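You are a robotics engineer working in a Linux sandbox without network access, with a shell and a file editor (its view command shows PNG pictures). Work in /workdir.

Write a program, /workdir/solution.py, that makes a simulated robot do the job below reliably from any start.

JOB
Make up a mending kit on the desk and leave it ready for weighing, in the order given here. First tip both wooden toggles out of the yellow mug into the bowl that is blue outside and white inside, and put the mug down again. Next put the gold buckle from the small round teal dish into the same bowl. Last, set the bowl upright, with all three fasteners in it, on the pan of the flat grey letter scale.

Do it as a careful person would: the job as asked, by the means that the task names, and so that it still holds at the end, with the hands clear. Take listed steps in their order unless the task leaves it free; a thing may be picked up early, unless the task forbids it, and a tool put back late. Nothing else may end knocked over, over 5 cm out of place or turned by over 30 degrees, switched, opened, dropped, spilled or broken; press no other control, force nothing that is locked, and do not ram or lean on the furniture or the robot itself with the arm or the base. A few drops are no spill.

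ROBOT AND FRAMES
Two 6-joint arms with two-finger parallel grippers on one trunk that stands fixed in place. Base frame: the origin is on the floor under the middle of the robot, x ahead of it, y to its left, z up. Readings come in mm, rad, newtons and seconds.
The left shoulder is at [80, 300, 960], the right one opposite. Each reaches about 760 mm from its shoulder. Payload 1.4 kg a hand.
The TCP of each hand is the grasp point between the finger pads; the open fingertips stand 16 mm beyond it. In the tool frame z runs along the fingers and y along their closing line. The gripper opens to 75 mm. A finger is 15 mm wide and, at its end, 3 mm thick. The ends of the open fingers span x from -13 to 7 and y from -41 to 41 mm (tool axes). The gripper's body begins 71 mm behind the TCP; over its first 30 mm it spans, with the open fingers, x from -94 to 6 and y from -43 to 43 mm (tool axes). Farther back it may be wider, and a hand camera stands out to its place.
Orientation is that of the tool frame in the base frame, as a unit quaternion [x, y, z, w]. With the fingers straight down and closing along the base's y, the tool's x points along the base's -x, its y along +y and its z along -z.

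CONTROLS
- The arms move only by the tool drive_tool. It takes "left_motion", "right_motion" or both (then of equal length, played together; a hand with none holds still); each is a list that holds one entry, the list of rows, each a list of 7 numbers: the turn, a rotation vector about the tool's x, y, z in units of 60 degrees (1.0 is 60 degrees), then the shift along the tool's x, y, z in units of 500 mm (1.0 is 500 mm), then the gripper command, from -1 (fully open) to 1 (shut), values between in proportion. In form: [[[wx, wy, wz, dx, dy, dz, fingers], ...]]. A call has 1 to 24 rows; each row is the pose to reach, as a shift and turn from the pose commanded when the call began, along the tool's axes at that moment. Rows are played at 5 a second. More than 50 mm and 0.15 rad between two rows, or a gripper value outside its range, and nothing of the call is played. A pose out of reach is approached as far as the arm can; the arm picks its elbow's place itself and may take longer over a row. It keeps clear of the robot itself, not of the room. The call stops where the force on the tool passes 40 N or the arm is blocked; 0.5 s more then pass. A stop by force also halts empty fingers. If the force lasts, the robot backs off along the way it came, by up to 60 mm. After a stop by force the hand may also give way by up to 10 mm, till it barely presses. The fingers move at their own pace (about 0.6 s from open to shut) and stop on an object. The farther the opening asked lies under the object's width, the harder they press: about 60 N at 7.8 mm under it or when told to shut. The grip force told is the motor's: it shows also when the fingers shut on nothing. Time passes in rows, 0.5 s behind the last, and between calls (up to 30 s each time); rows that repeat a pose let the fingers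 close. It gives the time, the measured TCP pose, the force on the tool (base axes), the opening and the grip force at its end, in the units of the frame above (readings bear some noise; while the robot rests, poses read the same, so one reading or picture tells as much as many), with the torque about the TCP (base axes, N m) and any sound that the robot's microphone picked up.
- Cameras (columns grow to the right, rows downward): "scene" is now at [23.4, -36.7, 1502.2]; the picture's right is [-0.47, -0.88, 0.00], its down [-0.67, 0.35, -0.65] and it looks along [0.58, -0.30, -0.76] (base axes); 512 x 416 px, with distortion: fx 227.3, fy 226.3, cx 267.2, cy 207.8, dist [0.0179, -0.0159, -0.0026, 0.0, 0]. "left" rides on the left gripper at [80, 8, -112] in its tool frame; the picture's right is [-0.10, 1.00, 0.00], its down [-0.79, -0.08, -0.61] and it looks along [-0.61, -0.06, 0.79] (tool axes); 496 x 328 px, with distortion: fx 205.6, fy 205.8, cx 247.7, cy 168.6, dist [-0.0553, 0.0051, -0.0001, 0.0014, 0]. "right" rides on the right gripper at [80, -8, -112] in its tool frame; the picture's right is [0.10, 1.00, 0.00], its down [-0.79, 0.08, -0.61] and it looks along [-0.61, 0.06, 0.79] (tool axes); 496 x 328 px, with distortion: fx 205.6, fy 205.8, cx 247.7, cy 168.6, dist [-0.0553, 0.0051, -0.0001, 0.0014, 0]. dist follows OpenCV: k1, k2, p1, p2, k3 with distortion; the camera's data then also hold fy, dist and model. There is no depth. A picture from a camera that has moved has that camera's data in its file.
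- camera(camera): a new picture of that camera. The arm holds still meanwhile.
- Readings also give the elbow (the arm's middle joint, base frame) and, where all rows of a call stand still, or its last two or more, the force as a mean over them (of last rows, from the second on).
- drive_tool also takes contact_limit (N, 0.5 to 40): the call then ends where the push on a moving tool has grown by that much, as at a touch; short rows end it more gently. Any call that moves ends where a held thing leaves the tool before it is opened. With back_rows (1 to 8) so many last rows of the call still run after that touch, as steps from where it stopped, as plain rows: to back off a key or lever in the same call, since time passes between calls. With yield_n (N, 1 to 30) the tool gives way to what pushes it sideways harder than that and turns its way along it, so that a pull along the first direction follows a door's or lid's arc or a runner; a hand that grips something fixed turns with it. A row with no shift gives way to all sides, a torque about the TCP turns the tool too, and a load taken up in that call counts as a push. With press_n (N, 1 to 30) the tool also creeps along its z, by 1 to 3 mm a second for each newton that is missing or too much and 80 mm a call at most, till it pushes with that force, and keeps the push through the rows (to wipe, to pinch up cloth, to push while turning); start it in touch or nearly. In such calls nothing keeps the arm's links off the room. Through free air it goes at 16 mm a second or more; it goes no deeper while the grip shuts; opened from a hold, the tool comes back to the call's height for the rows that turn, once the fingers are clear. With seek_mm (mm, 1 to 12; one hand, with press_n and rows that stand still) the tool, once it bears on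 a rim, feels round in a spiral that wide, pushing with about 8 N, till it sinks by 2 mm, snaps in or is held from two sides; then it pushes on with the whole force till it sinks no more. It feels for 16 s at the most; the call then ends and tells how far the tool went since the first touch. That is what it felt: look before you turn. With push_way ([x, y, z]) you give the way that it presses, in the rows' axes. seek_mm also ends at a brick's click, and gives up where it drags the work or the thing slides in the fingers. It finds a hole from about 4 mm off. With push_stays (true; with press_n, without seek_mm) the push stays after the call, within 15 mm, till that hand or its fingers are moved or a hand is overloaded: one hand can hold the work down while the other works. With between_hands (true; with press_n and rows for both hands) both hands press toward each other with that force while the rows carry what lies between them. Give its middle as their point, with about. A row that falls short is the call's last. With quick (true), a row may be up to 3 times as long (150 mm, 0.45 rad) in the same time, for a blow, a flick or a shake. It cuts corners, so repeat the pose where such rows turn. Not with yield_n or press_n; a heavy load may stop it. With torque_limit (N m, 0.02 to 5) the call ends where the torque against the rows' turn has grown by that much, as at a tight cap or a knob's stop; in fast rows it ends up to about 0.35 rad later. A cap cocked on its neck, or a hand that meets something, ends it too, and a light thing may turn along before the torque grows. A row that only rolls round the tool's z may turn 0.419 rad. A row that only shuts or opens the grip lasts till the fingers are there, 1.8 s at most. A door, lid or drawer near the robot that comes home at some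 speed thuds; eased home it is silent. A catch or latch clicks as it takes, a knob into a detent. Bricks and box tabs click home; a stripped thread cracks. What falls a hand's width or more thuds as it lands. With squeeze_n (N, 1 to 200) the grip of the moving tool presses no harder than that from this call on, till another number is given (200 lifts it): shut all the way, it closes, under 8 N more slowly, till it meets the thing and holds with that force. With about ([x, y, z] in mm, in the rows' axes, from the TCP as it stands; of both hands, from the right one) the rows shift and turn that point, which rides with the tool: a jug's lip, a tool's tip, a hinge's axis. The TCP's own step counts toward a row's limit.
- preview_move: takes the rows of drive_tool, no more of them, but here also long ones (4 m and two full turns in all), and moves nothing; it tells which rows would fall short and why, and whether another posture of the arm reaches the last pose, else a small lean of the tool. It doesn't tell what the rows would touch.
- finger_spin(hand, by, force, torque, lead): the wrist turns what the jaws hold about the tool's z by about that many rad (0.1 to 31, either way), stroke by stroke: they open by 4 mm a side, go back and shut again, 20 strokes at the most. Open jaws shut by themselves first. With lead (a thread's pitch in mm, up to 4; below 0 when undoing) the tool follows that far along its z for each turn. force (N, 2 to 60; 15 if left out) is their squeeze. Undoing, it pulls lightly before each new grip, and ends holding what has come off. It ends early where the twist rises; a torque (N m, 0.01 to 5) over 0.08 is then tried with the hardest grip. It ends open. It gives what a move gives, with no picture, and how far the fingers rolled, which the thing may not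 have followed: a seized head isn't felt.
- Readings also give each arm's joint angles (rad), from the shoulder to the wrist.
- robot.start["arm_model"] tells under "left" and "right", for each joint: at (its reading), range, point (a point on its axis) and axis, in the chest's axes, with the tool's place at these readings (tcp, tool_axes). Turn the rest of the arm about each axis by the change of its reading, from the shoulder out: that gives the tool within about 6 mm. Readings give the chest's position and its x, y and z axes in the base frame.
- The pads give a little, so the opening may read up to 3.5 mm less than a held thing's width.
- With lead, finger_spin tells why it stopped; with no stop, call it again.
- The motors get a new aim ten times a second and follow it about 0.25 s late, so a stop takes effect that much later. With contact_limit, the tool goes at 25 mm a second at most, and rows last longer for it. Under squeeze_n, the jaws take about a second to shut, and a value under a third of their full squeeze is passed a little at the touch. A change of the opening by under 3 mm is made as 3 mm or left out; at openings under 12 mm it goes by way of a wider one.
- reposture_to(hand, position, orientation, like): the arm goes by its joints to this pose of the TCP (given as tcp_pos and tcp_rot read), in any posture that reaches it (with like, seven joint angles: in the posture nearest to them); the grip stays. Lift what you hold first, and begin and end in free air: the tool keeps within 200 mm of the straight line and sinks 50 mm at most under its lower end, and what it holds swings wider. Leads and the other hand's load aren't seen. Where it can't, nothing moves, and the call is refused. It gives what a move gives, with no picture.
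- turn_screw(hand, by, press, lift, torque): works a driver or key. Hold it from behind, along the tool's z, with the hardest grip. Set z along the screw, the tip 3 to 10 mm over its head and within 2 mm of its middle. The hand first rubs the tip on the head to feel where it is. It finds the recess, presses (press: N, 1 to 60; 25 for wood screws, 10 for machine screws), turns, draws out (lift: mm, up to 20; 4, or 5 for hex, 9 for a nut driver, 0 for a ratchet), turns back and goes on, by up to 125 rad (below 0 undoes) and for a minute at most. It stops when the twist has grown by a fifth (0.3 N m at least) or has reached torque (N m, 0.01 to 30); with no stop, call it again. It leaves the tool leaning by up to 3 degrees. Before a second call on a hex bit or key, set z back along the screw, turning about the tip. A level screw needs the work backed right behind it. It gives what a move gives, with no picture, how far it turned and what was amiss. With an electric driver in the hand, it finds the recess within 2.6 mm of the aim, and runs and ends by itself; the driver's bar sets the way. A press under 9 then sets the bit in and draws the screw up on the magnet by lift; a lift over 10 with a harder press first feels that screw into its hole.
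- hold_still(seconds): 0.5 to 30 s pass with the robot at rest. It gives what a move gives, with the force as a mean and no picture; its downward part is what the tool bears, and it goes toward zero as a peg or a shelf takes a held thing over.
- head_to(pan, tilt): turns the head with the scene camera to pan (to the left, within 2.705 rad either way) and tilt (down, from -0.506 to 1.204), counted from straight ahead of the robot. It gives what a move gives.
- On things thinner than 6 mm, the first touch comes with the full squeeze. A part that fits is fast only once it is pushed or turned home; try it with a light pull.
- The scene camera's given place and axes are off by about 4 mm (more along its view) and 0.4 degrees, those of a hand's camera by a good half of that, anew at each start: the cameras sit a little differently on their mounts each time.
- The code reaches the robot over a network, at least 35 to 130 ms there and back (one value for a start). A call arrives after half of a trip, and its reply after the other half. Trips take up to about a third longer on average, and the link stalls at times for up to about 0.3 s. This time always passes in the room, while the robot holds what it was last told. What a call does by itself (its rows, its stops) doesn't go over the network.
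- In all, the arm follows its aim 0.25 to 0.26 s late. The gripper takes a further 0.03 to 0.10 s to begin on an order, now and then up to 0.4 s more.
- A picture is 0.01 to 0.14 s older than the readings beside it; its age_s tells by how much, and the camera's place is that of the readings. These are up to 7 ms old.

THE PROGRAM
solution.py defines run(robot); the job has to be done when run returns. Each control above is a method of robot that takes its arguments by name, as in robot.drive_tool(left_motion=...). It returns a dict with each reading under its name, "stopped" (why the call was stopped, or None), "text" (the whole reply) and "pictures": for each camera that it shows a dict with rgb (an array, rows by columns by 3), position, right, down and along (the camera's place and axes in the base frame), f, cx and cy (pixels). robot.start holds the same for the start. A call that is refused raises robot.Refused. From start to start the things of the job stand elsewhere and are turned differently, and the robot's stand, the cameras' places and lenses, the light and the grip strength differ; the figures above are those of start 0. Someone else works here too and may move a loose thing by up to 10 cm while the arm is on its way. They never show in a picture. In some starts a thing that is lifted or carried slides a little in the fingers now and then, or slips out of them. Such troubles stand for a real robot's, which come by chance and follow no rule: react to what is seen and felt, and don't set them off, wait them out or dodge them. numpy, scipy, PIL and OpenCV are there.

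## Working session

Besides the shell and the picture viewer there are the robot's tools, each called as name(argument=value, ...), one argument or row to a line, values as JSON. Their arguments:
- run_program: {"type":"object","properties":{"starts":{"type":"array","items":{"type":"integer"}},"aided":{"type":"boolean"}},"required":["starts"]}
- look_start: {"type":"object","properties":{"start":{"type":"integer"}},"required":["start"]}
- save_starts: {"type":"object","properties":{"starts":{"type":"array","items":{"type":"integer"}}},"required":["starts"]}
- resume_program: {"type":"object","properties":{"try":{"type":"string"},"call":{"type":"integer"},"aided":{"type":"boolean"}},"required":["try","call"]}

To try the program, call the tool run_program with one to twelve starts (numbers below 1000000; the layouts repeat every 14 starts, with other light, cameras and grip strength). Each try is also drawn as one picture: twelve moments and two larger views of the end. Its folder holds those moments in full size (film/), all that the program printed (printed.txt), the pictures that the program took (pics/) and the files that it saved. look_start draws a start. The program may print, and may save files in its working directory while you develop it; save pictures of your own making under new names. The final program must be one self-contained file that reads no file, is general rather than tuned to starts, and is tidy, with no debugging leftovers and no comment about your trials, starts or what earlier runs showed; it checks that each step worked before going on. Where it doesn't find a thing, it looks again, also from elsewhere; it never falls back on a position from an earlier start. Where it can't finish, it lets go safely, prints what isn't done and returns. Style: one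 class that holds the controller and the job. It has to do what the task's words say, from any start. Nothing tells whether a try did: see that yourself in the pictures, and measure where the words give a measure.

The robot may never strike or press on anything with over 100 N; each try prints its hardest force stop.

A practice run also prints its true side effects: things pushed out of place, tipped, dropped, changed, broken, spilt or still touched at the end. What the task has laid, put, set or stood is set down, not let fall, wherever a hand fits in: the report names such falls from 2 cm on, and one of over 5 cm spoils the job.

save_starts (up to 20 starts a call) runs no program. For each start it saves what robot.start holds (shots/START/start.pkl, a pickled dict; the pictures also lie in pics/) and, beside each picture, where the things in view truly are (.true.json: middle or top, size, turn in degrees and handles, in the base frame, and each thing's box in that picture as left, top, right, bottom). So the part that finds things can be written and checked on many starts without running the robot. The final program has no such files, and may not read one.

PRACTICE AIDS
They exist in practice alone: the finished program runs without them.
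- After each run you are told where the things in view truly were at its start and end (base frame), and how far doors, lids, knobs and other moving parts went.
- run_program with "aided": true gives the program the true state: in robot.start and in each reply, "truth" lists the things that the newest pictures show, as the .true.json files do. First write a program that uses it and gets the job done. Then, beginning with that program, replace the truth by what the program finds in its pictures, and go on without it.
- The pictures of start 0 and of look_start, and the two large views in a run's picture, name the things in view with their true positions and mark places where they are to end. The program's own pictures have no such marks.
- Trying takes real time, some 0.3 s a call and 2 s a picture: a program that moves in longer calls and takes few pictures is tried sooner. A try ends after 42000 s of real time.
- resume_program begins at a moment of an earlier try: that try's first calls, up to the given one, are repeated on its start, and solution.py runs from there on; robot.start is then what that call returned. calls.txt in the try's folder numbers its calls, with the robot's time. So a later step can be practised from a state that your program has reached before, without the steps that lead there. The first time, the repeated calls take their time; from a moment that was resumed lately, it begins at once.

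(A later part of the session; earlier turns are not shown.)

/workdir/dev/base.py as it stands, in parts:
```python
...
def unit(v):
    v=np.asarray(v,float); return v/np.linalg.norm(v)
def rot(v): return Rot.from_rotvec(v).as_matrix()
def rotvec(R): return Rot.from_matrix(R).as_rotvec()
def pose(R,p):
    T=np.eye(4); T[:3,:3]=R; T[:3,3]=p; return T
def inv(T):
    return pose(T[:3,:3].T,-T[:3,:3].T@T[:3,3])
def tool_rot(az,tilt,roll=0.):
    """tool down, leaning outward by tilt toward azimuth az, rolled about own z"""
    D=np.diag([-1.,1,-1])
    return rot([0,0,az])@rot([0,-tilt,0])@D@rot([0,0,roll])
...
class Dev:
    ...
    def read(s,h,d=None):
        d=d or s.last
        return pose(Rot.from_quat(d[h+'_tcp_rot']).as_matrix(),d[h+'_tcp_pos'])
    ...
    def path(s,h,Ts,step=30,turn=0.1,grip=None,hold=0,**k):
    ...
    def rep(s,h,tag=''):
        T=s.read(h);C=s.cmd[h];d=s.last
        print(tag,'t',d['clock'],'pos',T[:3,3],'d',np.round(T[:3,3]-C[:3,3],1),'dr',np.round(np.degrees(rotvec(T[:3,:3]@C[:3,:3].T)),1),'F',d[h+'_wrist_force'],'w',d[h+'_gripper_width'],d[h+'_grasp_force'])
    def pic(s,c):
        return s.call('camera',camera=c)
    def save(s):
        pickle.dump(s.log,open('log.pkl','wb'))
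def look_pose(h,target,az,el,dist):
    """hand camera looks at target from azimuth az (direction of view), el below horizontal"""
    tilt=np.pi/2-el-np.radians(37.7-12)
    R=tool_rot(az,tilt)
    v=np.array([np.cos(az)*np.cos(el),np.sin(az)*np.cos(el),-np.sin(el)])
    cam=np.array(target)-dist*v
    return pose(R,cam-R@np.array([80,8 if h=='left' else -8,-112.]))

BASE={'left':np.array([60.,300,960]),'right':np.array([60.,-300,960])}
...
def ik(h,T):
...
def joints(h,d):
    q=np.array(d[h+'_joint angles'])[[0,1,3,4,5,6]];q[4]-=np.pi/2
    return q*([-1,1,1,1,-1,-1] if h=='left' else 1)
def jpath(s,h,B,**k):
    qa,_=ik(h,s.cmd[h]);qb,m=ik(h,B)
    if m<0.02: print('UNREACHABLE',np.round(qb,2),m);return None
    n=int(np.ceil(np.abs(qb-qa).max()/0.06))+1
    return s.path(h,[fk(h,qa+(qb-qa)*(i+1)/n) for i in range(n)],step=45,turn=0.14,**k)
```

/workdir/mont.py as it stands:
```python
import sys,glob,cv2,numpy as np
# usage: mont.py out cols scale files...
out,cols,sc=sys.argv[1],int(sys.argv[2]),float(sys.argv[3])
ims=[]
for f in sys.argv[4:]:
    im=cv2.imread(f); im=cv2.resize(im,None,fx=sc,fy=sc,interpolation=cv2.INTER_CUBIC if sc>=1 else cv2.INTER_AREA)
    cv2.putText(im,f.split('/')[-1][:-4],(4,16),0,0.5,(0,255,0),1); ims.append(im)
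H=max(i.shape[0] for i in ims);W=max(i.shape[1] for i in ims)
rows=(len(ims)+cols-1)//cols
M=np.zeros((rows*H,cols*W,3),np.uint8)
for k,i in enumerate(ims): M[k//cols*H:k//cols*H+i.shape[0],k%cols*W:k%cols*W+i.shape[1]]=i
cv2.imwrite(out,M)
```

View /workdir/v/a.png

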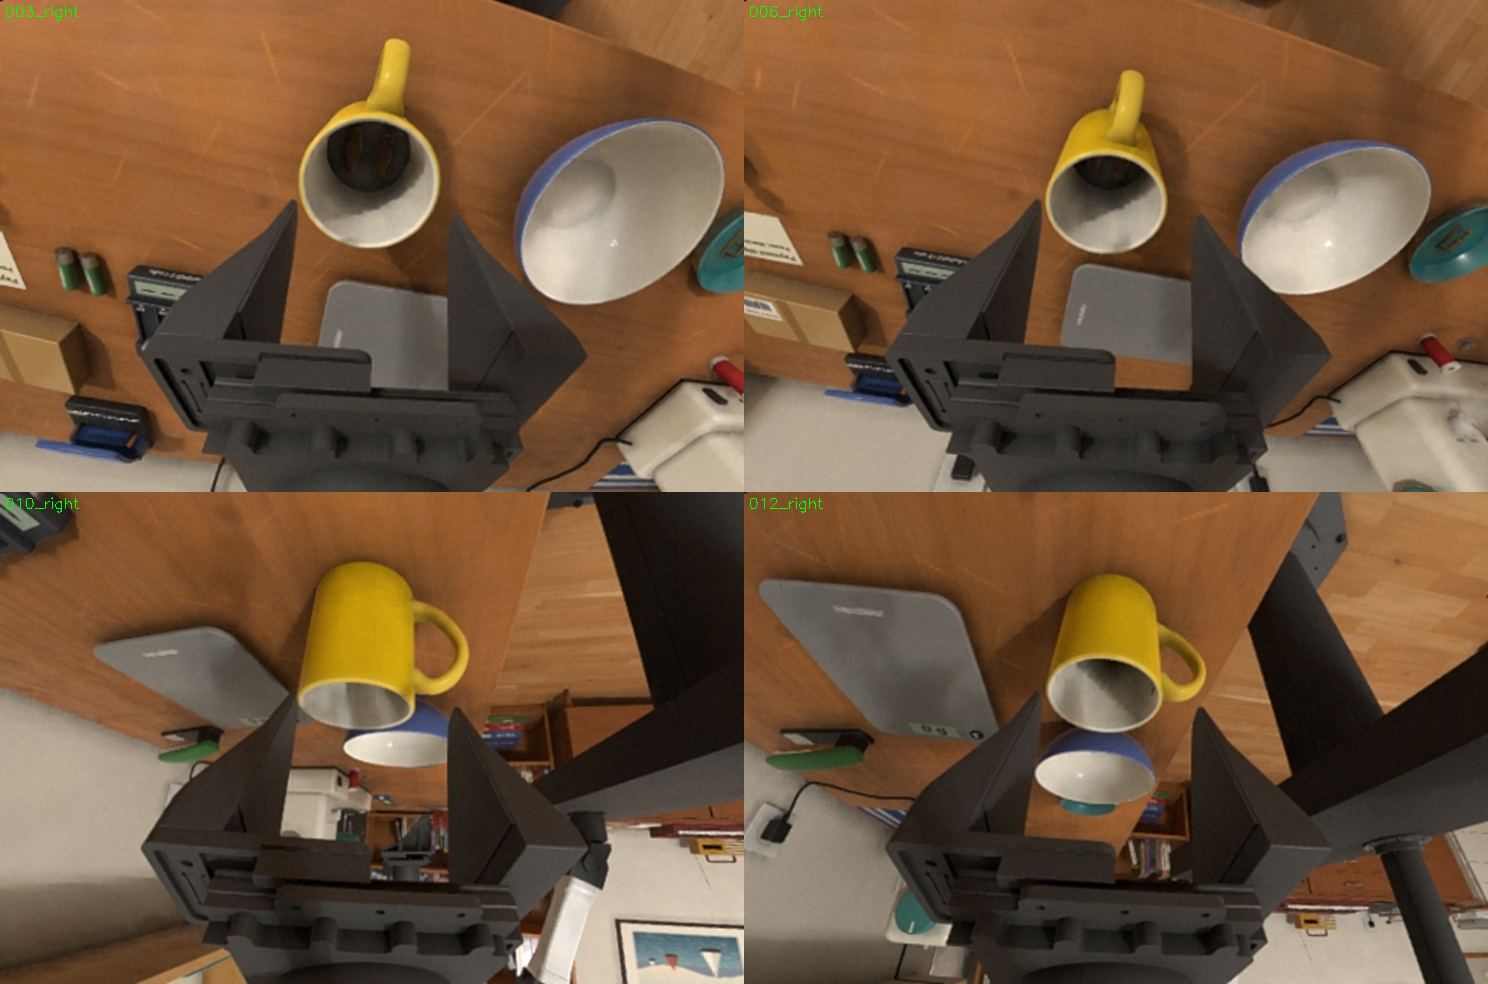

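```bash
cd /workdir; cat > dev/vis.py <<'E'
def cam_pose(p):
    R=np.stack([p['right'],p['down'],p['along']],1).astype(float)
    u,_,v=np.linalg.svd(R)
    return pose(u@v,p['position'])
def project(p,C,P):
    Q=(np.asarray(P,float)-C[:3,3])@C[:3,:3]
    z=np.maximum(Q[...,2],1e-3);x,y=Q[...,0]/z,Q[...,1]/z
    k1,k2,p1,p2,k3=p['dist'];r2=np.minimum(x*x+y*y,3.0);k=1+r2*(k1+r2*(k2+r2*k3))
    return np.stack([p['cx']+p['f']*(x*k+2*p1*x*y+p2*(r2+2*x*x)),p['cy']+p['fy']*(y*k+p1*(r2+2*y*y)+2*p2*x*y)],-1)
def circle(c,r,z,n=90):
    a=np.linspace(0,2*np.pi,n,endpoint=False)
    return np.stack([c[0]+r*np.cos(a),c[1]+r*np.sin(a),np.full(n,z)],1)
def draw(im,uv,sc,col=(0,255,0),off=(0,0)):
    for u,v in uv:
        x,y=(u-off[0]+.5)*sc-.5,(v-off[1]+.5)*sc-.5
        if abs(x)<5000 and abs(y)<5000: cv2.circle(im,(int(round(x*16)),int(round(y*16))),16,col,-1,cv2.LINE_AA,4)
E
python3 -c "
exec(open('dev/base.py').read());exec(open('dev/vis.py').read())
L=pickle.load(open('runs/003_start10/log.pkl','rb'))
P=[d['pictures']['right'] for n,k,d,c in L if n=='camera' and 'right' in d['pictures']]
y=np.radians(-175);mug=np.array([437,-206])-19*np.array([np.cos(y),np.sin(y)])
ims=[]
for p in [P[i] for i in (0,2,4,6,8,9)]:
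    im=np.ascontiguousarray(p['rgb'][:,:,::-1]);C=cam_pose(p)
    for c,r,z in[(mug,39,855),((433,-18),75,828),((417,194),54,782)]: draw(im,project(p,C,circle(c,r,z,40)),1)
    ims.append(im)
z=P[0]['rgb'][60:170,190:300,::-1];z=(255*(z/255.)**0.55).astype(np.uint8)
z=cv2.resize(z,(496,496),interpolation=cv2.INTER_CUBIC)
z2=cv2.resize(P[2]['rgb'][40:164,190:314,::-1],(496,496),interpolation=cv2.INTER_CUBIC)
z3=cv2.resize(P[4]['rgb'][30:194,170:334,::-1],(496,496),interpolation=cv2.INTER_CUBIC)
cv2.imwrite('v/a.png',np.vstack([np.hstack(ims[:3]),np.hstack(ims[3:]),np.hstack([z,z2,z3])]))
"
```

```text
(no output)
```

View /workdir/v/a.png

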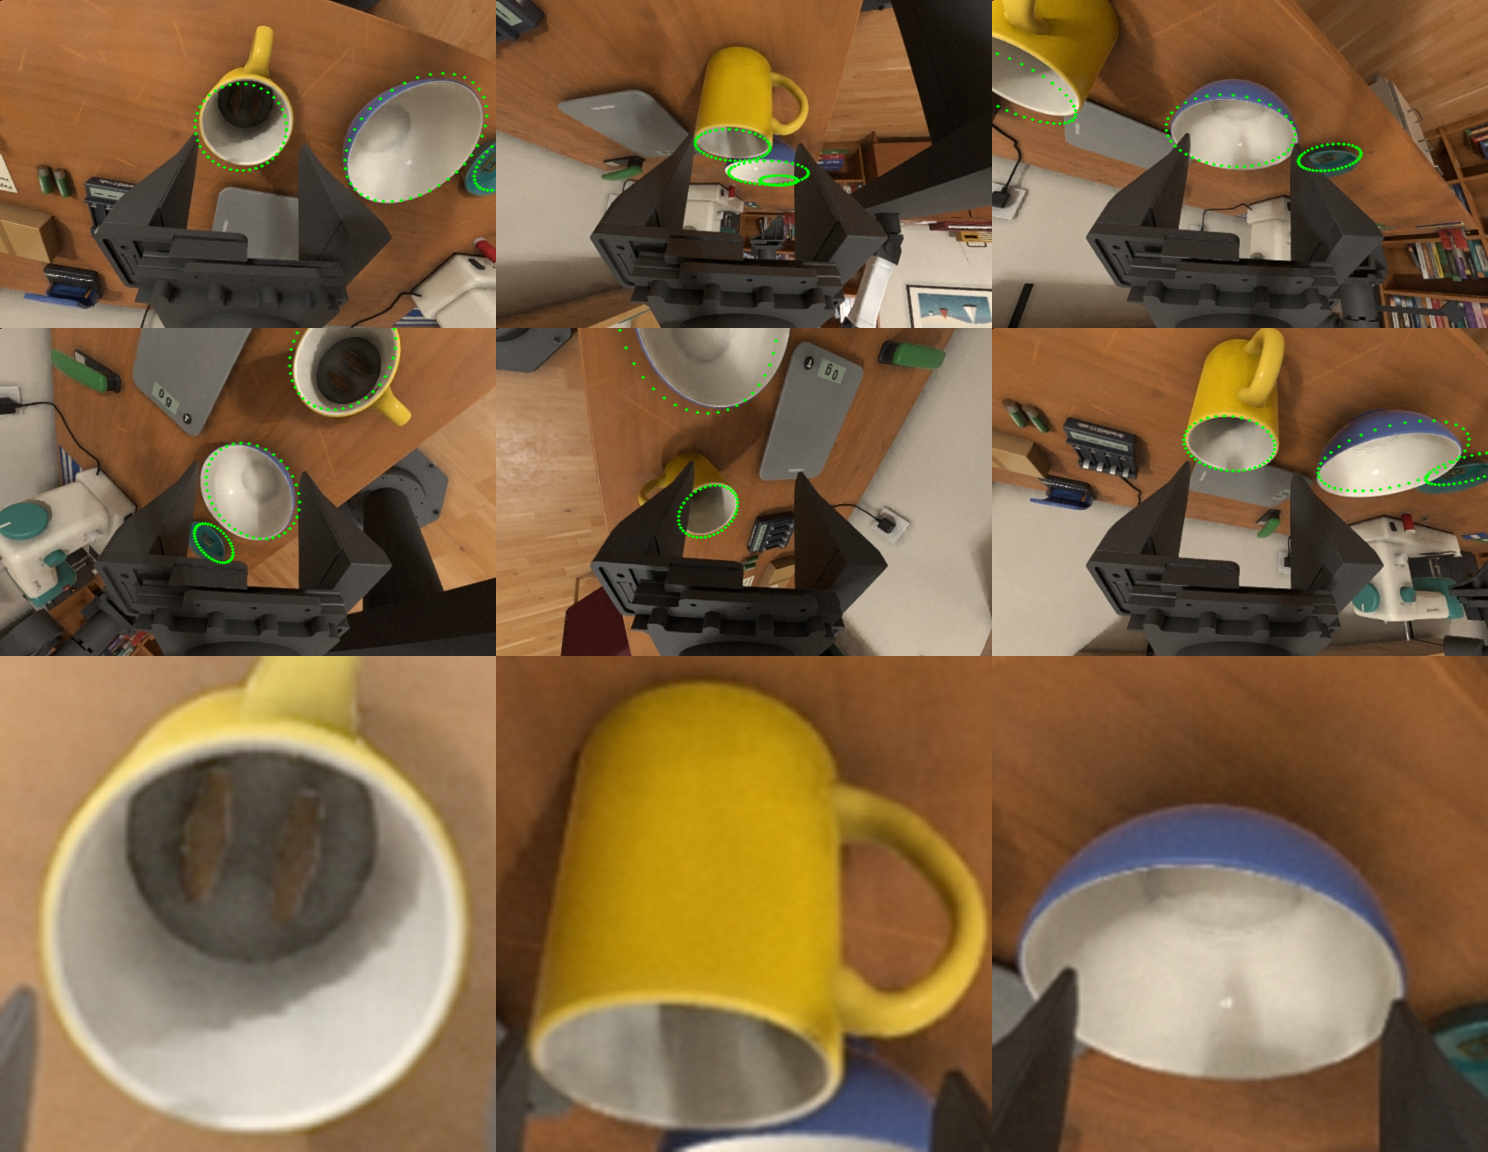

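```bash
cd /workdir
cat > truth.py <<'E'
import json,glob,numpy as np
def truth(s):
    T={}
    for k in (s%14,s%14+14):
        for f in glob.glob(f'/workdir/shots/{k}/pics/*.true.json'):
            for t in json.load(open(f))['things']: T.setdefault(t['name'],t)
    y=np.radians(T['mug']['yaw']);d=np.array([np.cos(y),np.sin(y)])
    pan=np.array(T['letter scale pan']['top'][:2])
    return dict(yaw=y,mug=np.array(T['mug']['centre'][:2])-19*d,bowl=np.array(T['cereal bowl']['centre'][:2]),dish=np.array(T['trinket dish']['centre'][:2]),pan=pan,scale=pan+18*np.array([d[1],-d[0]]),all=T)
E
python3 -c "
exec(open('dev/base.py').read());exec(open('dev/vis.py').read())
from truth import truth
np.set_printoptions(precision=2,suppress=True,linewidth=200)
for s in range(20):
    p=pickle.load(open(f'shots/{s}/start.pkl','rb'))['pictures']['scene'];t=truth(s);C=cam_pose(p)
    def col(P):
        uv=np.round(project(p,C,P)).astype(int);c=np.median(p['rgb'][uv[:,1],uv[:,0]],0)+2.;return np.array([np.log(c[0]/c[1]),np.log(c[2]/c[1]),c[1]])
    v=unit(C[:2,3]-t['mug']);w=np.array([-v[1],v[0]])
    mugp=np.array([[*(t['mug']+39*(v*np.cos(a)+w*np.sin(a))),z] for a in np.linspace(-.9,.9,7) for z in(790,810,830)])
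    print(s,'desk',col(circle(t['dish'],80,760)),'mug',col(mugp),'bowl',col(circle(t['bowl'],50,828)),'dish',col(circle(t['dish'],35,775)),'scale',col(circle(t['pan'],40,778)))
"
```

```text
0 desk [ 0.45 -0.58 57.  ] mug [ 0.35 -2.85 52.  ] bowl [  0.06  -0.11 103.5 ] dish [-0.62  0.   56.  ] scale [ 0.01 -0.04 82.  ]
1 desk [ 0.47 -0.63 57.  ] mug [ 0.39 -2.6  54.  ] bowl [  0.11  -0.17 101.  ] dish [-0.56 -0.07 58.  ] scale [ 0.04 -0.09 89.  ]
2 desk [ 0.45 -0.57 65.5 ] mug [ 0.36 -2.64 70.  ] bowl [  0.08  -0.12 121.  ] dish [-0.6  -0.03 76.5 ] scale [  0.01  -0.06 109.  ]
3 desk [ 0.39 -0.5  87.5 ] mug [  0.33  -1.98 101.  ] bowl [  0.06  -0.06 214.5 ] dish [-0.37 -0.05 77.  ] scale [  0.02  -0.02 131.  ]
4 desk [ 0.42 -0.59 76.  ] mug [ 0.4  -3.01 61.  ] bowl [  0.07  -0.19 128.5 ] dish [-0.63 -0.07 67.5 ] scale [ 0.01 -0.12 98.  ]
5 desk [ 0.43 -0.56 66.5 ] mug [ 0.34 -2.68 73.  ] bowl [  0.07  -0.15 110.5 ] dish [-0.42 -0.06 65.  ] scale [  0.01  -0.08 116.  ]
6 desk [ 0.46 -0.5  79.5 ] mug [  0.31  -1.84 107.  ] bowl [  0.09  -0.19 162.  ] dish [-0.51 -0.11 90.  ] scale [ 0.07 -0.15 89.  ]
7 desk [ 0.44 -0.61 47.  ] mug [ 0.4  -2.43 57.  ] bowl [ 0.11 -0.16 88.  ] dish [-0.45 -0.12 44.  ] scale [ 0.04 -0.08 86.5 ]
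8 desk [ 0.38 -0.57 78.  ] mug [ 0.32 -1.93 76.  ] bowl [  0.03  -0.15 140.  ] dish [-0.56 -0.04 82.  ] scale [ -0.04  -0.06 127.  ]
9 desk [ 0.46 -0.63 60.  ] mug [ 0.45 -2.23 65.  ] bowl [  0.09  -0.22 118.5 ] dish [-0.42 -0.12 55.  ] scale [  0.03  -0.12 105.5 ]
10 desk [ 0.43 -0.56 72.  ] mug [ 0.27 -2.21 82.  ] bowl [  0.01  -0.07 166.5 ] dish [-0.77  0.01 69.  ] scale [ 0.01 -0.07 75.  ]
11 desk [ 0.44 -0.6  71.  ] mug [ 0.38 -2.45 58.  ] bowl [  0.07  -0.18 103.  ] dish [-0.53 -0.08 66.  ] scale [ 0.02 -0.09 89.  ]
12 desk [ 0.45 -0.61 71.  ] mug [ 0.35 -2.38 76.  ] bowl [  0.08  -0.21 134.  ] dish [-0.46 -0.12 64.  ] scale [  0.04  -0.12 118.5 ]
13 desk [ 0.49 -0.68 67.  ] mug [ 0.29 -2.02 98.  ] bowl [  0.11  -0.22 124.  ] dish [-0.6  -0.12 64.  ] scale [ 0.09 -0.17 66.5 ]
14 desk [ 0.54 -0.71 69.  ] mug [ 0.46 -2.85 69.  ] bowl [  0.17  -0.24 119.  ] dish [-0.48 -0.12 66.5 ] scale [  0.11  -0.15 101.  ]
15 desk [ 0.46 -0.59 75.5 ] mug [ 0.4  -2.69 59.  ] bowl [  0.09  -0.17 115.  ] dish [-0.67 -0.08 81.  ] scale [  0.05  -0.11 108.  ]
16 desk [ 0.43 -0.54 81.  ] mug [ 0.37 -2.56 78.  ] bowl [  0.07  -0.12 141.5 ] dish [-0.6  -0.01 91.  ] scale [  0.02  -0.05 127.  ]
17 desk [ 0.48 -0.71 57.  ] mug [ 0.36 -2.6  67.  ] bowl [  0.07  -0.17 162.5 ] dish [-0.38 -0.12 54.  ] scale [ 0.04 -0.13 91.  ]
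18 desk [ 0.43 -0.58 72.  ] mug [ 0.44 -2.79 65.  ] bowl [  0.15  -0.22 114.5 ] dish [-0.56 -0.1  72.  ] scale [ 0.08 -0.14 98.  ]
19 desk [ 0.45 -0.54 65.  ] mug [ 0.37 -2.48 72.  ] bowl [  0.06  -0.12 108.5 ] dish [-0.42 -0.02 62.5 ] scale [  0.01  -0.03 111.  ]
```

```bash
cd /workdir; cat >> dev/vis.py <<'E'
from scipy.optimize import least_squares
DESK=760.
RIM={'mug':(37.8,DESK+95),'bowl':(74.,DESK+68),'dish':(54.,DESK+22)}
def ramp(x,a,b): return np.clip((x-a)/(b-a),0,1)
def colours(rgb):
    f=cv2.GaussianBlur(rgb.astype(np.float32),(0,0),0.7)
    r=np.log((f[...,0]+6)/(f[...,1]+6));b=np.log((f[...,2]+6)/(f[...,1]+6))
    wood=(r>.25)&(r<.75)&(b<-.3)&(b>-.9)
    if wood.mean()>.05:
        r=r-np.clip(np.median(r[wood])-.43,-.1,.1);b=b-np.clip(np.median(b[wood])+.54,-.12,.12)
    return dict(rgb=f,r=r,b=b,
        plain=ramp(r,.28,.17)*ramp(r,-.22,-.12)*ramp(b,-.45,-.3)*ramp(b,.2,.08),
        yellow=ramp(-b-1.3*r,.15,.4)*ramp(r,-.05,.05)*ramp(b,-.45,-.6),
        teal=ramp(r,-.08,-.22)*ramp(b,-.45,-.3)*ramp(b,.3,.15),
        blue=ramp(b,.12,.3))
INSIDE={'mug':'plain','bowl':'plain','dish':'teal'}
def sample(img,uv,fill=0):
    uv=np.asarray(uv,np.float32);sh=uv.shape[:-1];m=uv.reshape(-1,sh[-1],2)
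    o=cv2.remap(img,m,None,cv2.INTER_LINEAR,borderMode=cv2.BORDER_CONSTANT,borderValue=fill)
    return o.reshape(sh+img.shape[2:])
def hand_mask(p,T,width):
    """1 where the picture is not covered by own gripper"""
    m=np.ones(p['rgb'].shape[:2],np.float32);C=inv(T)@cam_pose(p);w=width/2
    parts=[[(x,s*y,z) for x,y,z in[(9,w-3,19),(-15,w-3,19),(9,w+7,19),(-15,w+7,19),(8,w-3,-71),(-96,w-3,-71),(8,w+22,-71),(-96,w+22,-71),(8,w+22,-50)]] for s in(1,-1)]
    parts.append([(x,y,z) for x in(9,-96) for y in(-50,50) for z in(-52,-100)])
    for P in parts:
        cv2.fillConvexPoly(m,cv2.convexHull(np.round(project(p,C,P)).astype(np.int32)),0)
    return m
def rim_edges(p,col,free,C,kind,xy,reach,n=72):
    r,z=RIM[kind];P=circle(xy,r,z,n);uv=project(p,C,P)
    t=np.roll(uv,-1,0)-np.roll(uv,1,0);N=np.stack([t[:,1],-t[:,0]],1);N/=np.linalg.norm(N,axis=1)[:,None]+1e-9
    N*=np.sign(((uv-uv.mean(0))*N).sum())
    s=np.arange(-reach-2.5,reach+2.51,.5);Q=uv[:,None]+s[None,:,None]*N[:,None]
    c=sample(col['rgb'],Q);m=sample(col[INSIDE[kind]],Q);ok=sample(free,Q)>.99
    g=np.linalg.norm(c[:,6:-4]-c[:,4:-6],axis=2)*m[:,1:-9]*(1-np.minimum(m[:,8:-2],m[:,10:]))*ok[:,:-10]*ok[:,10:]
    k=g.argmax(1);i=np.arange(n);good=(g[i,k]>8)&(k>0)&(k<g.shape[1]-1);k=np.clip(k,1,g.shape[1]-2)
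    G=np.linalg.norm(c[:,6:-4]-c[:,4:-6],axis=2)
    a,b,d=G[i,k-1],G[i,k],G[i,k+1];off=np.clip((a-d)/np.minimum(2*(a-2*b+d),-1e-6),-1,1)
    E=uv+(s[5:-5][k]+.5*off)[:,None]*N
    return (P-[*xy,0])[good],E[good],N[good]
def shifted(T,d): return T@pose(rot(d[3:]),d[:3])
def fit(p,T,width,things,sig_t=8,sig_r=.08,sig_o=.5,d0=None,reaches=(16,8,4,2.5)):
    col=colours(p['rgb']);free=hand_mask(p,T,width) if width is not None else np.ones(p['rgb'].shape[:2],np.float32)
    M=inv(T)@cam_pose(p);K=list(things);x0=np.r_[np.zeros(6),np.ravel([things[k] for k in K])];x=x0.copy()
    if d0 is not None: x[:6]=d0
    sig=np.r_[[sig_t]*3,[sig_r]*3,[sig_o]*2*len(K)]
    for reach in reaches:
        C=shifted(T,x[:6])@M
        E=[rim_edges(p,col,free,C,k,x[6+2*i:8+2*i],reach) for i,k in enumerate(K)]
        def res(x):
            C=shifted(T,x[:6])@M
            return np.concatenate([((project(p,C,P+[*x[6+2*i:8+2*i],0])-e)*N).sum(1) for i,(P,e,N) in enumerate(E)])
        sc=reach/5
        def f(x):
            r=res(x);return np.r_[np.sign(r)*sc*np.sqrt(np.log1p((r/sc)**2)),(x-x0)/sig]
        x=least_squares(f,x,x_scale=sig,max_nfev=15).x
    r=res(x)
    return x,E,r,shifted(T,x[:6])@M,free
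E
cat > t_err.py <<'E'
exec(open('dev/base.py').read());exec(open('dev/vis.py').read())
import sys
from truth import truth
np.set_printoptions(precision=1,suppress=True,linewidth=200)
s=Dev.__new__(Dev);ims=[]
for run in sys.argv[1:]:
    L=pickle.load(open(f'{run}/log.pkl','rb'));t=truth(int(run.split('start')[1]));last=None
    for n,k,d,c in L:
        if 'left_tcp_pos' in d: last=d
        if n!='camera' or k['camera']=='scene':continue
        h=k['camera'];p=d['pictures'][h];T=s.read(h,last)
        x,E,r,C,free=fit(p,T,last[h+'_gripper_width'],{k:t[k] for k in RIM})
        print(h,np.degrees(joints(h,last)).round(),'tool dt',x[:3],'dr',np.degrees(x[3:6]),'| base dt',T[:3,:3]@x[:3],'dr',np.degrees(T[:3,:3]@x[3:6]),[len(e[0]) for e in E],'res',round(np.median(abs(r)),2))
        im=(p['rgb'][:,:,::-1]*(.6+.4*free[...,None])).astype(np.uint8).copy()
        for kk in RIM: draw(im,project(p,C,circle(t[kk],*RIM[kk],36)),1)
        ims.append(im)
ims=ims[:9]+[ims[0]*0]*(9-len(ims))
cv2.imwrite('v/a.png',np.vstack([np.hstack(ims[i:i+3]) for i in(0,3,6)]))
E
python3 t_err.py runs/003_start10 runs/002_start10
```

```text
right [14. 52. 49. 85. -0.  4.] tool dt [-4.2 -5.2 -0. ] dr [-0.6 -0.4 -3.1] | base dt [ 5.  -4.4 -0.4] dr [ 1.  -0.2  3. ] [70, 70, 32] res 0.4
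right [15. 32. 77. 68.  0.  4.] tool dt [-2.5 -5.   1.4] dr [-0.6  0.3 -3.1] | base dt [ 3.4 -4.5 -1.2] dr [0.4 0.4 3.1] [72, 59, 46] res 0.35
right [ -4.  20. 102.  52. -33. -76.] tool dt [-4.2 -3.1  4.1] dr [-0.7 -0.7 -3.1] | base dt [ 4.5  4.8 -1.1] dr [ 0.4 -1.3  3. ] [56, 46, 0] res 0.19
right [  4.  28.  84.  69. -20. -90.] tool dt [-1.3 -3.1  1.4] dr [ 0.1 -0.8 -3. ] | base dt [ 3.   1.9 -0.9] dr [ 0.9 -1.   2.8] [68, 57, 18] res 0.29
right [ 39.  11. 114.  27.   2.   3.] tool dt [ 1.3 -7.5  1.3] dr [-0.1  0.8 -3.5] | base dt [ 3.9 -6.4 -1.8] dr [-1.8 -0.3  3.2] [39, 53, 37] res 0.22
right [19. 44. 61. 50. -1. -1.] tool dt [-0.8 -1.8  6.7] dr [-1.3 -0.2 -3.3] | base dt [ 3.9 -0.5 -5.8] dr [-0.1 -0.2  3.5] [0, 30, 10] res 0.1
right [ 35.   8. 112.  32.   7. -87.] tool dt [1.5 1.4 2.9] dr [-0.3 -0.5 -3.3] | base dt [ 1.1 -1.5 -3.1] dr [-1.3 -0.1  3.1] [52, 45, 11] res 0.34
right [27. 13. 99. 38.  3.  5.] tool dt [ 1.2 -3.9  1.2] dr [-0.3  0.3 -3.5] | base dt [ 1.  -3.9 -1.6] dr [-1.5 -0.3  3.2] [55, 70, 72] res 0.29
right [ 20.   5. 115.  30.   0.  99.] tool dt [-6.   0.2  2.5] dr [ 3.3  0.9 -2.6] | base dt [ 2.6 -5.4 -2.5] dr [-1.1  3.   3. ] [43, 35, 0] res 0.2
right [ 14.   9. 115.  26.  -3.  -5.] tool dt [-0.8 -3.   2.9] dr [-0.7  0.4 -3.2] | base dt [ 3.  -2.1 -2.1] dr [-1.1  0.   3.1] [48, 70, 42] res 0.26
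right [ 2. 30. 65. 88.  0.  1.] tool dt [-5.3 -3.9  3.1] dr [-1.4  0.7 -2.9] | base dt [ 5.3 -3.8 -3.2] dr [1.5 0.8 2.8] [52, 72, 37] res 0.35
right [  2.  -1. 105.  56.   1.   1.] tool dt [-1.7 -3.8  4.5] dr [-1.1  0.4 -3.1] | base dt [ 3.2 -3.7 -3.7] dr [-0.   0.5  3.3] [54, 72, 25] res 0.21
right [-15. -23. 127.  45. -22. -58.] tool dt [-0.6 -1.7  6.2] dr [-1.1 -1.3 -3.1] | base dt [ 4.8  0.7 -4.2] dr [-0.3 -0.8  3.4] [44, 30, 33] res 0.26
right [35. 25. 69. 79. 10.  9.] tool dt [-0.2 -4.9  2.5] dr [-0.   0.  -3.2] | base dt [ 2.7 -4.4 -1.6] dr [-0.6  0.3  3.1] [70, 61, 72] res 0.25
right [ 42. -21. 128.  38.  17.   9.] tool dt [ 0.6 -5.9  2.4] dr [-0.1  0.9 -3.4] | base dt [ 3.5 -5.2 -1.3] dr [-2.4  0.4  2.5] [52, 57, 72] res 0.33
right [10. 37. 38. 79.  4. -3.] tool dt [ 0.6 -3.1  0.2] dr [-0.6  0.3 -3.1] | base dt [ 0.1 -3.1 -0.2] dr [-0.9  0.4  3. ] [5, 30, 0] res 0.07
left [-17.  42.  80.  63.   0.  -2.] tool dt [-5.9 -4.   1.5] dr [ 0.2 -3.9  2.7] | base dt [ 4.5 -5.4 -2. ] dr [-1.5 -3.6 -2.7] [27, 45, 65] res 0.27
left [-17.  66.  46.  87.   0.  -2.] tool dt [-9.7 -5.5  6.1] dr [-0.1 -4.   2.9] | base dt [ 5.4 -7.1 -9. ] dr [-1.9 -3.6 -2.8] [0, 31, 60] res 0.3
```

View /workdir/v/a.png

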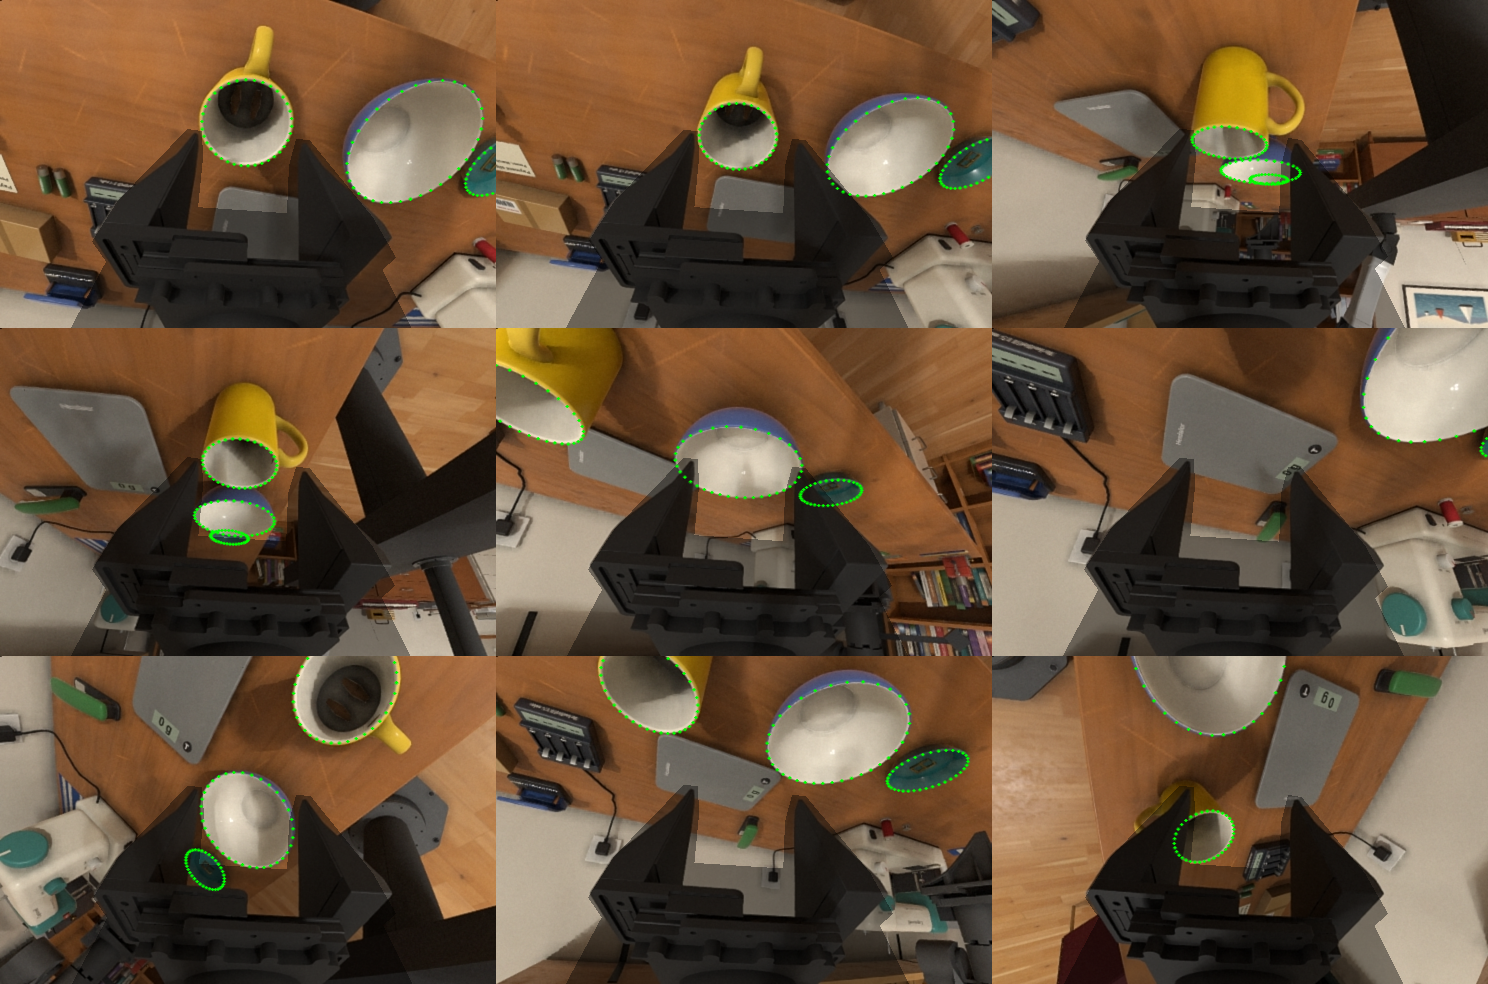

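```bash
cd /workdir
cat > dev/plan.py <<'E'
def Rz(a):
    a=np.asarray(a,float);c,s,o=np.cos(a),np.sin(a),np.zeros_like(a)
    return np.stack([c,-s,o,s,c,o,o,o,o+1],-1).reshape(a.shape+(3,3))
def Ry(a):
    a=np.asarray(a,float);c,s,o=np.cos(a),np.sin(a),np.zeros_like(a)
    return np.stack([c,o,s,o,o+1,o,-s,o,c],-1).reshape(a.shape+(3,3))
def poses(R,p):
    sh=np.broadcast_shapes(R.shape[:-2],np.shape(p)[:-1]);T=np.zeros(sh+(4,4));T[...,:3,:3]=R;T[...,:3,3]=p;T[...,3,3]=1;return T
BALLS=np.array([(x,y,-86,15) for x in(-9,-44,-79) for y in(-35,0,35)]+[(-44,0,-125,36),(-44,0,-166,42),(80,0,-112,26),(40,0,-105,14),(-35,0,-40,14),(-12,0,-40,14),(-58,0,-60,14)],float)
def balls(h,T):
    P=np.einsum('...ij,nj->...ni',T[...,:3,:3],BALLS[:,:3])+T[...,None,:3,3]
    q,m=ik(h,T);c,s=np.cos(q[...,0]),np.sin(q[...,0])
    r=20+264*np.sin(q[...,1]);z=264*np.cos(q[...,1]);a=q[...,1]+q[...,2]
    r2=r+245*np.sin(a)-60*np.cos(a);z2=z+245*np.cos(a)+60*np.sin(a)
    ex=[BASE[h]+np.stack([(r+(r2-r)*f)*c,(r+(r2-r)*f)*s,z+(z2-z)*f],-1) for f in(.5,.75,1)]
    return np.concatenate([P,np.stack(ex,-2)],-2),np.r_[BALLS[:,3],35,35,40],q,m
def clear(P,rad,obst):
    d=P[...,2]-DESK
    for xy,r,top in obst:
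        a=np.linalg.norm(P[...,:2]-xy,axis=-1)-r;b=P[...,2]-top
        d=np.minimum(d,np.hypot(np.maximum(a,0),np.maximum(b,0))+np.minimum(np.maximum(a,b),0))
    return (d-rad).min(-1)
def mug_grasp(kind,alpha,ang=0):
    """tool pose in mug frame (origin foot centre, x toward handle)"""
    if kind=='handle': return pose(tool_rot(np.pi,alpha),[56,0,62])
    side=1 if kind=='rimL' else -1
    return pose(rot([0,0,ang]),[0,0,0])@pose(tool_rot(np.pi,alpha),[0,side*37.5,80])
def pour_poses(bowl,psi,sigma,theta,lipz,back=20):
    R=Rz(psi)@Ry(theta)@Rz(-sigma)
    lip=np.stack(np.broadcast_arrays(bowl[0]-back*np.cos(psi),bowl[1]-back*np.sin(psi),lipz),-1)
    l=np.stack(np.broadcast_arrays(39*np.cos(sigma),39*np.sin(sigma),95.),-1)
    return poses(R,lip-np.einsum('...ij,...j->...i',R,l))
E
cat > t_plan.py <<'E'
for f in('base','vis','plan'):exec(open(f'dev/{f}.py').read())
from truth import truth
r=np.radians
for s in range(14):
    t=truth(s);h='left' if s==4 else 'right';M=pose(rot([0,0,t['yaw']]),[*t['mug'],760])
    az=np.arctan2(*(t['mug']-BASE[h][:2])[::-1])
    out=[]
    for kind in('handle','rimL','rimR'):
      for al in(30,45):
        G=mug_grasp(kind,r(al),az+np.pi-t['yaw'])
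        P,rad,q,m=balls(h,M@G);c0=clear(P,rad,[(t['bowl'],75,828)])
        if m<.05: out.append(f'{kind}{al}: no');continue
        psi,sig,th=np.meshgrid(r(np.arange(0,360,10)),r(np.arange(0,360,10)),r(np.arange(30,136,15)),indexing='ij')
        best=None
        for z in range(835,930,5):
            T=pour_poses(t['bowl'],psi,sig,th,np.where(th<r(60),865,z)*1.)@G
            P,rad,q,m=balls(h,T);c=clear(P,rad,[(t['bowl'],75,828),(t['scale'],140,780),(t['dish'],55,782)])
            ok=(m.min(-1)>.08)&(c.min(-1)>10)&(np.abs(np.diff(q,axis=2)).max((2,3))<.8)
            if kind!='handle':
                ga=np.arctan2(G[1,3],G[0,3]);ok&=np.cos(sig[...,0]-ga)<.1
            if ok.any():
                i=np.unravel_index(np.argmax(np.where(ok,m.min(-1),-9)),ok.shape)
                best=f'z{z} n{ok.sum()} psi{np.degrees(psi[i][0]):.0f} sig{np.degrees(sig[i][0]):.0f}';break
        out.append(f'{kind}{al}: c{c0:.0f} {best}')
    print(s,' | '.join(out))
E
python3 t_plan.py
```

```text
0 handle30: c89 None | handle45: c59 None | rimL30: c107 None | rimL45: c77 None | rimR30: c54 None | rimR45: c26 None
1 handle30: c86 None | handle45: c59 None | rimL30: c84 None | rimL45: c67 None | rimR30: c44 None | rimR45: c10 None
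2 handle30: c89 None | handle45: c59 None | rimL30: c107 None | rimL45: c77 None | rimR30: c76 None | rimR45: c55 None
3 handle30: c89 None | handle45: c59 None | rimL30: c107 None | rimL45: c77 None | rimR30: c88 None | rimR45: c77 None
4 handle30: no | handle45: no | rimL30: no | rimL45: c9 None | rimR30: no | rimR45: c10 None
5 handle30: c89 None | handle45: c59 None | rimL30: c102 None | rimL45: c77 None | rimR30: c51 None | rimR45: c21 None
6 handle30: c79 None | handle45: c59 None | rimL30: c107 None | rimL45: c77 None | rimR30: c62 None | rimR45: c61 None
7 handle30: no | handle45: c59 None | rimL30: no | rimL45: c77 None | rimR30: no | rimR45: c51 None
8 handle30: c74 None | handle45: c59 None | rimL30: c75 None | rimL45: c56 None | rimR30: c43 None | rimR45: c9 None
9 handle30: c77 None | handle45: c59 None | rimL30: no | rimL45: c46 None | rimR30: no | rimR45: c9 None
10 handle30: c89 None | handle45: c59 None | rimL30: c107 None | rimL45: c77 None | rimR30: c79 None | rimR45: c77 None
11 handle30: c89 None | handle45: c59 None | rimL30: c105 None | rimL45: c77 None | rimR30: c52 None | rimR45: c24 None
12 handle30: no | handle45: c59 None | rimL30: no | rimL45: c77 None | rimR30: no | rimR45: c31 None
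13 handle30: c89 None | handle45: c59 None | rimL30: c107 None | rimL45: c77 None | rimR30: c107 None | rimR45: c77 None
```

```bash
cd /workdir; cat > t_plan2.py <<'E'
for f in('base','vis','plan'):exec(open(f'dev/{f}.py').read())
from truth import truth
np.set_printoptions(precision=0,suppress=True,linewidth=200)
r=np.radians
for s in (10,12,4):
    t=truth(s);h='left' if s==4 else 'right';M=pose(rot([0,0,t['yaw']]),[*t['mug'],760])
    az=np.arctan2(*(t['mug']-BASE[h][:2])[::-1]);print('start',s,'bowl az',np.degrees(np.arctan2(*(t['bowl']-BASE[h][:2])[::-1])))
    for kind in('handle','rimL'):
      for al in(45,):
        G=mug_grasp(kind,r(al),az+np.pi-t['yaw'])
        psi,sig=np.meshgrid(r(np.arange(0,360,5)),r(np.arange(0,360,5)),indexing='ij')
        for th in(105,120,135):
          for z in range(830,1000,5):
            T=pour_poses(t['bowl'],psi,sig,r(th)+0*psi,z+0*psi)@G
            P,rad,q,m=balls(h,T);c=clear(P,rad,[(t['bowl'],75,828),(t['scale'],140,780),(t['dish'],55,782)])
            ok=(m>.08)&(c>10)
            if kind!='handle':
                ga=np.arctan2(G[1,3],G[0,3]);ok&=np.cos(sig-ga)<.1
            if ok.any():
                i=np.unravel_index(np.argmax(np.where(ok,m,-9)),ok.shape)
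                print(kind,al,th,f'z{z} n{ok.sum()} psi{np.degrees(psi[i]):.0f} sig{np.degrees(sig[i]):.0f}',np.degrees(q[i]),T[i][:3,3],T[i][:3,2]*100);break
          else: print(kind,al,th,'none',(m>.08).sum())
E
python3 t_plan2.py
```

```text
start 10 bowl az 37.090453449341105
handle 45 105 z830 n235 psi290 sig180 [ 20.  47.  78.  55. -60.  90.] [424.   8. 930.] [-30.  81. -50.]
handle 45 120 z830 n83 psi295 sig175 [ 16.  58.  69.  73. -74.  65.] [428. -19. 929.] [-35.  90. -26.]
handle 45 135 none 0
rimL 45 105 z835 n161 psi295 sig190 [ 19.  51.  84.  57. -59.  78.] [389. -12. 877.] [-38.  78. -50.]
rimL 45 120 z865 n51 psi290 sig195 [ 17.  56.  79.  72. -73.  67.] [394. -20. 910.] [-40.  88. -25.]
rimL 45 135 none 0
start 12 bowl az 28.93795184183985
handle 45 105 z830 n137 psi125 sig210 [ 43.  54.  72.  25.  62. -90.] [555. -63. 923.] [ 77. -49. -41.]
handle 45 120 z830 n30 psi135 sig190 [  46.   64.   58.   36.   74. -104.] [555. -31. 928.] [ 77. -59. -25.]
handle 45 135 none 0
rimL 45 105 z835 n125 psi120 sig195 [ 44.  65.  65.  -4.  65. -96.] [590. -26. 905.] [ 87. -42. -25.]
rimL 45 120 z865 n15 psi280 sig145 [ 13.  65.  60.  45. -75. 100.] [522. -16. 907.] [-18.  95. -26.]
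rimL 45 135 none 0
start 4 bowl az -6.632514615138462
handle 45 105 z830 n257 psi245 sig185 [-25.  44.  84.  60. -60.  87.] [506. 273. 930.] [ 31.  81. -50.]
handle 45 120 z830 n102 psi100 sig180 [ 16.  52.  82.  69.  74. -66.] [490. 249. 929.] [ 17. -95. -26.]
handle 45 135 none 0
rimL 45 105 z835 n173 psi255 sig85 [-26.  47.  93.  56. -59.  69.] [460. 284. 875.] [ 25.  83. -50.]
rimL 45 120 z865 n58 psi245 sig95 [-29.  51.  90.  70. -73.  64.] [461. 276. 911.] [ 32.  91. -25.]
rimL 45 135 none 0
```

```bash
cd /workdir; cat > dev/e2.py <<'E'
def settle(s,h,T,n=4,tol=1.2):
    for i in range(n):
        M=s.read(h);e=T[:3,3]-M[:3,3];w=rotvec(T[:3,:3]@M[:3,:3].T)
        if np.linalg.norm(e)<tol and np.linalg.norm(w)<.02: break
        C=s.cmd[h];s.path(h,[pose(rot(.8*w)@C[:3,:3],C[:3,3]+.9*e)],hold=1)
    M=s.read(h);print('  settled',i,np.round(T[:3,3]-M[:3,3],1))
def up(T,z):
    T=T.copy();T[2,3]+=z;return T
def run(robot):
    s=Dev(robot);r=np.radians
    tr={t['name']:t for t in robot.start['truth']}
    y=r(tr['mug']['yaw']);mug=np.array(tr['mug']['centre'][:2])-19*np.array([np.cos(y),np.sin(y)]);bowl=np.array(tr['cereal bowl']['centre'][:2])
    dish=np.array(tr['trinket dish']['centre'][:2])
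    kind='rimL' if abs(bowl[0]-433)<2 else 'handle'
    try:
        h='right';M=pose(rot([0,0,y]),[*mug,760]);az=np.arctan2(*(mug-BASE[h][:2])[::-1])
        G=mug_grasp(kind,r(45),az+np.pi-y);T=M@G
        s.path(h,[up(s.cmd[h],40)],grip=45)
        jpath(s,h,up(T,90),hold=1);d=s.pic(h)
        t={t['name']:t for t in d['truth']}
        print('mug now',t['mug']['centre'],t['cereal bowl']['centre'])
        x,E,res,C,_=fit(d['pictures'][h],s.read(h),45,{'mug':mug,'bowl':bowl,'dish':dish});print(np.round(x[:3],1),np.round(np.degrees(x[3:6]),1))
        D=inv(shifted(np.eye(4),x[:6]))
        s.path(h,[up(T,45)@D],hold=1);settle(s,h,up(T,45)@D);s.pic(h)
        s.path(h,[pose(s.cmd[h][:3,:3],s.cmd[h][:3,3]-[0,0,45])],step=15,hold=1);settle(s,h,T@D);s.rep(h);s.pic(h)
        s.path(h,[s.cmd[h]],grip=0,hold=4);s.rep(h,'closed');s.pic(h)
        s.path(h,[up(s.cmd[h],40)],step=10,hold=3);s.rep(h,'lifted');d=s.pic(h);print([t for t in d['truth'] if t['name']=='mug'], s.last[h+'_mean force'])
        psi,sig=np.meshgrid(r(np.arange(0,360,5)),r(np.arange(0,360,5)),indexing='ij');th=r(np.arange(0,126,5.))
        z=np.interp(th,r(np.array([0,60,90,125])),[935,890,845,850] if kind=='handle' else [935,890,860,880])
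        Ts=pour_poses(bowl,psi[...,None]+0*th,sig[...,None]+0*th,th+0*psi[...,None],z+0*psi[...,None])@G@D
        q,m=ik(h,Ts);m=m.min(-1)-np.abs(np.sin(psi)+1)*.1;i=np.unravel_index(m.argmax(),m.shape);print(np.degrees([psi[i],sig[i]]),m[i],np.degrees(q[i][[0,10,-1]]).round())
        Ts=Ts[i]
        s.path(h,[up(s.cmd[h],50)]);back=s.cmd[h].copy();jpath(s,h,Ts[0],hold=1);s.rep(h)
        s.path(h,list(Ts[1:19]));s.rep(h);s.pic('scene');s.pic(h)
        for k in range(19,len(th)):
            s.path(h,[Ts[k]],step=5,turn=.03,hold=3);s.rep(h,round(np.degrees(th[k])));d=s.pic('scene');print([(t['tilt'],t['centre']) for t in d['truth'] if t['name']=='mug'],[t for t in d['truth'] if 'oggle' in t['name']])
        s.pic(h)
        s.path(h,list(Ts[::-1]));jpath(s,h,back);s.path(h,[up(T,12)@D],step=20,hold=1);s.rep(h);s.pic(h)
        for k in range(8):
            s.path(h,[up(s.cmd[h],-3)],hold=2);s.rep(h);print(s.last[h+'_mean force'])
        s.path(h,[s.cmd[h]],grip=45,hold=4);s.rep(h);s.path(h,[up(s.cmd[h],90)],step=20);s.pic(h)
        jpath(s,h,look_pose(h,[*bowl,790],np.arctan2(*(bowl-BASE[h][:2])[::-1]),r(55),250),hold=1);s.pic(h)
    finally:
        s.save()
E
cat dev/base.py dev/vis.py dev/plan.py dev/e2.py > solution.py
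```

```text
(no output)
```

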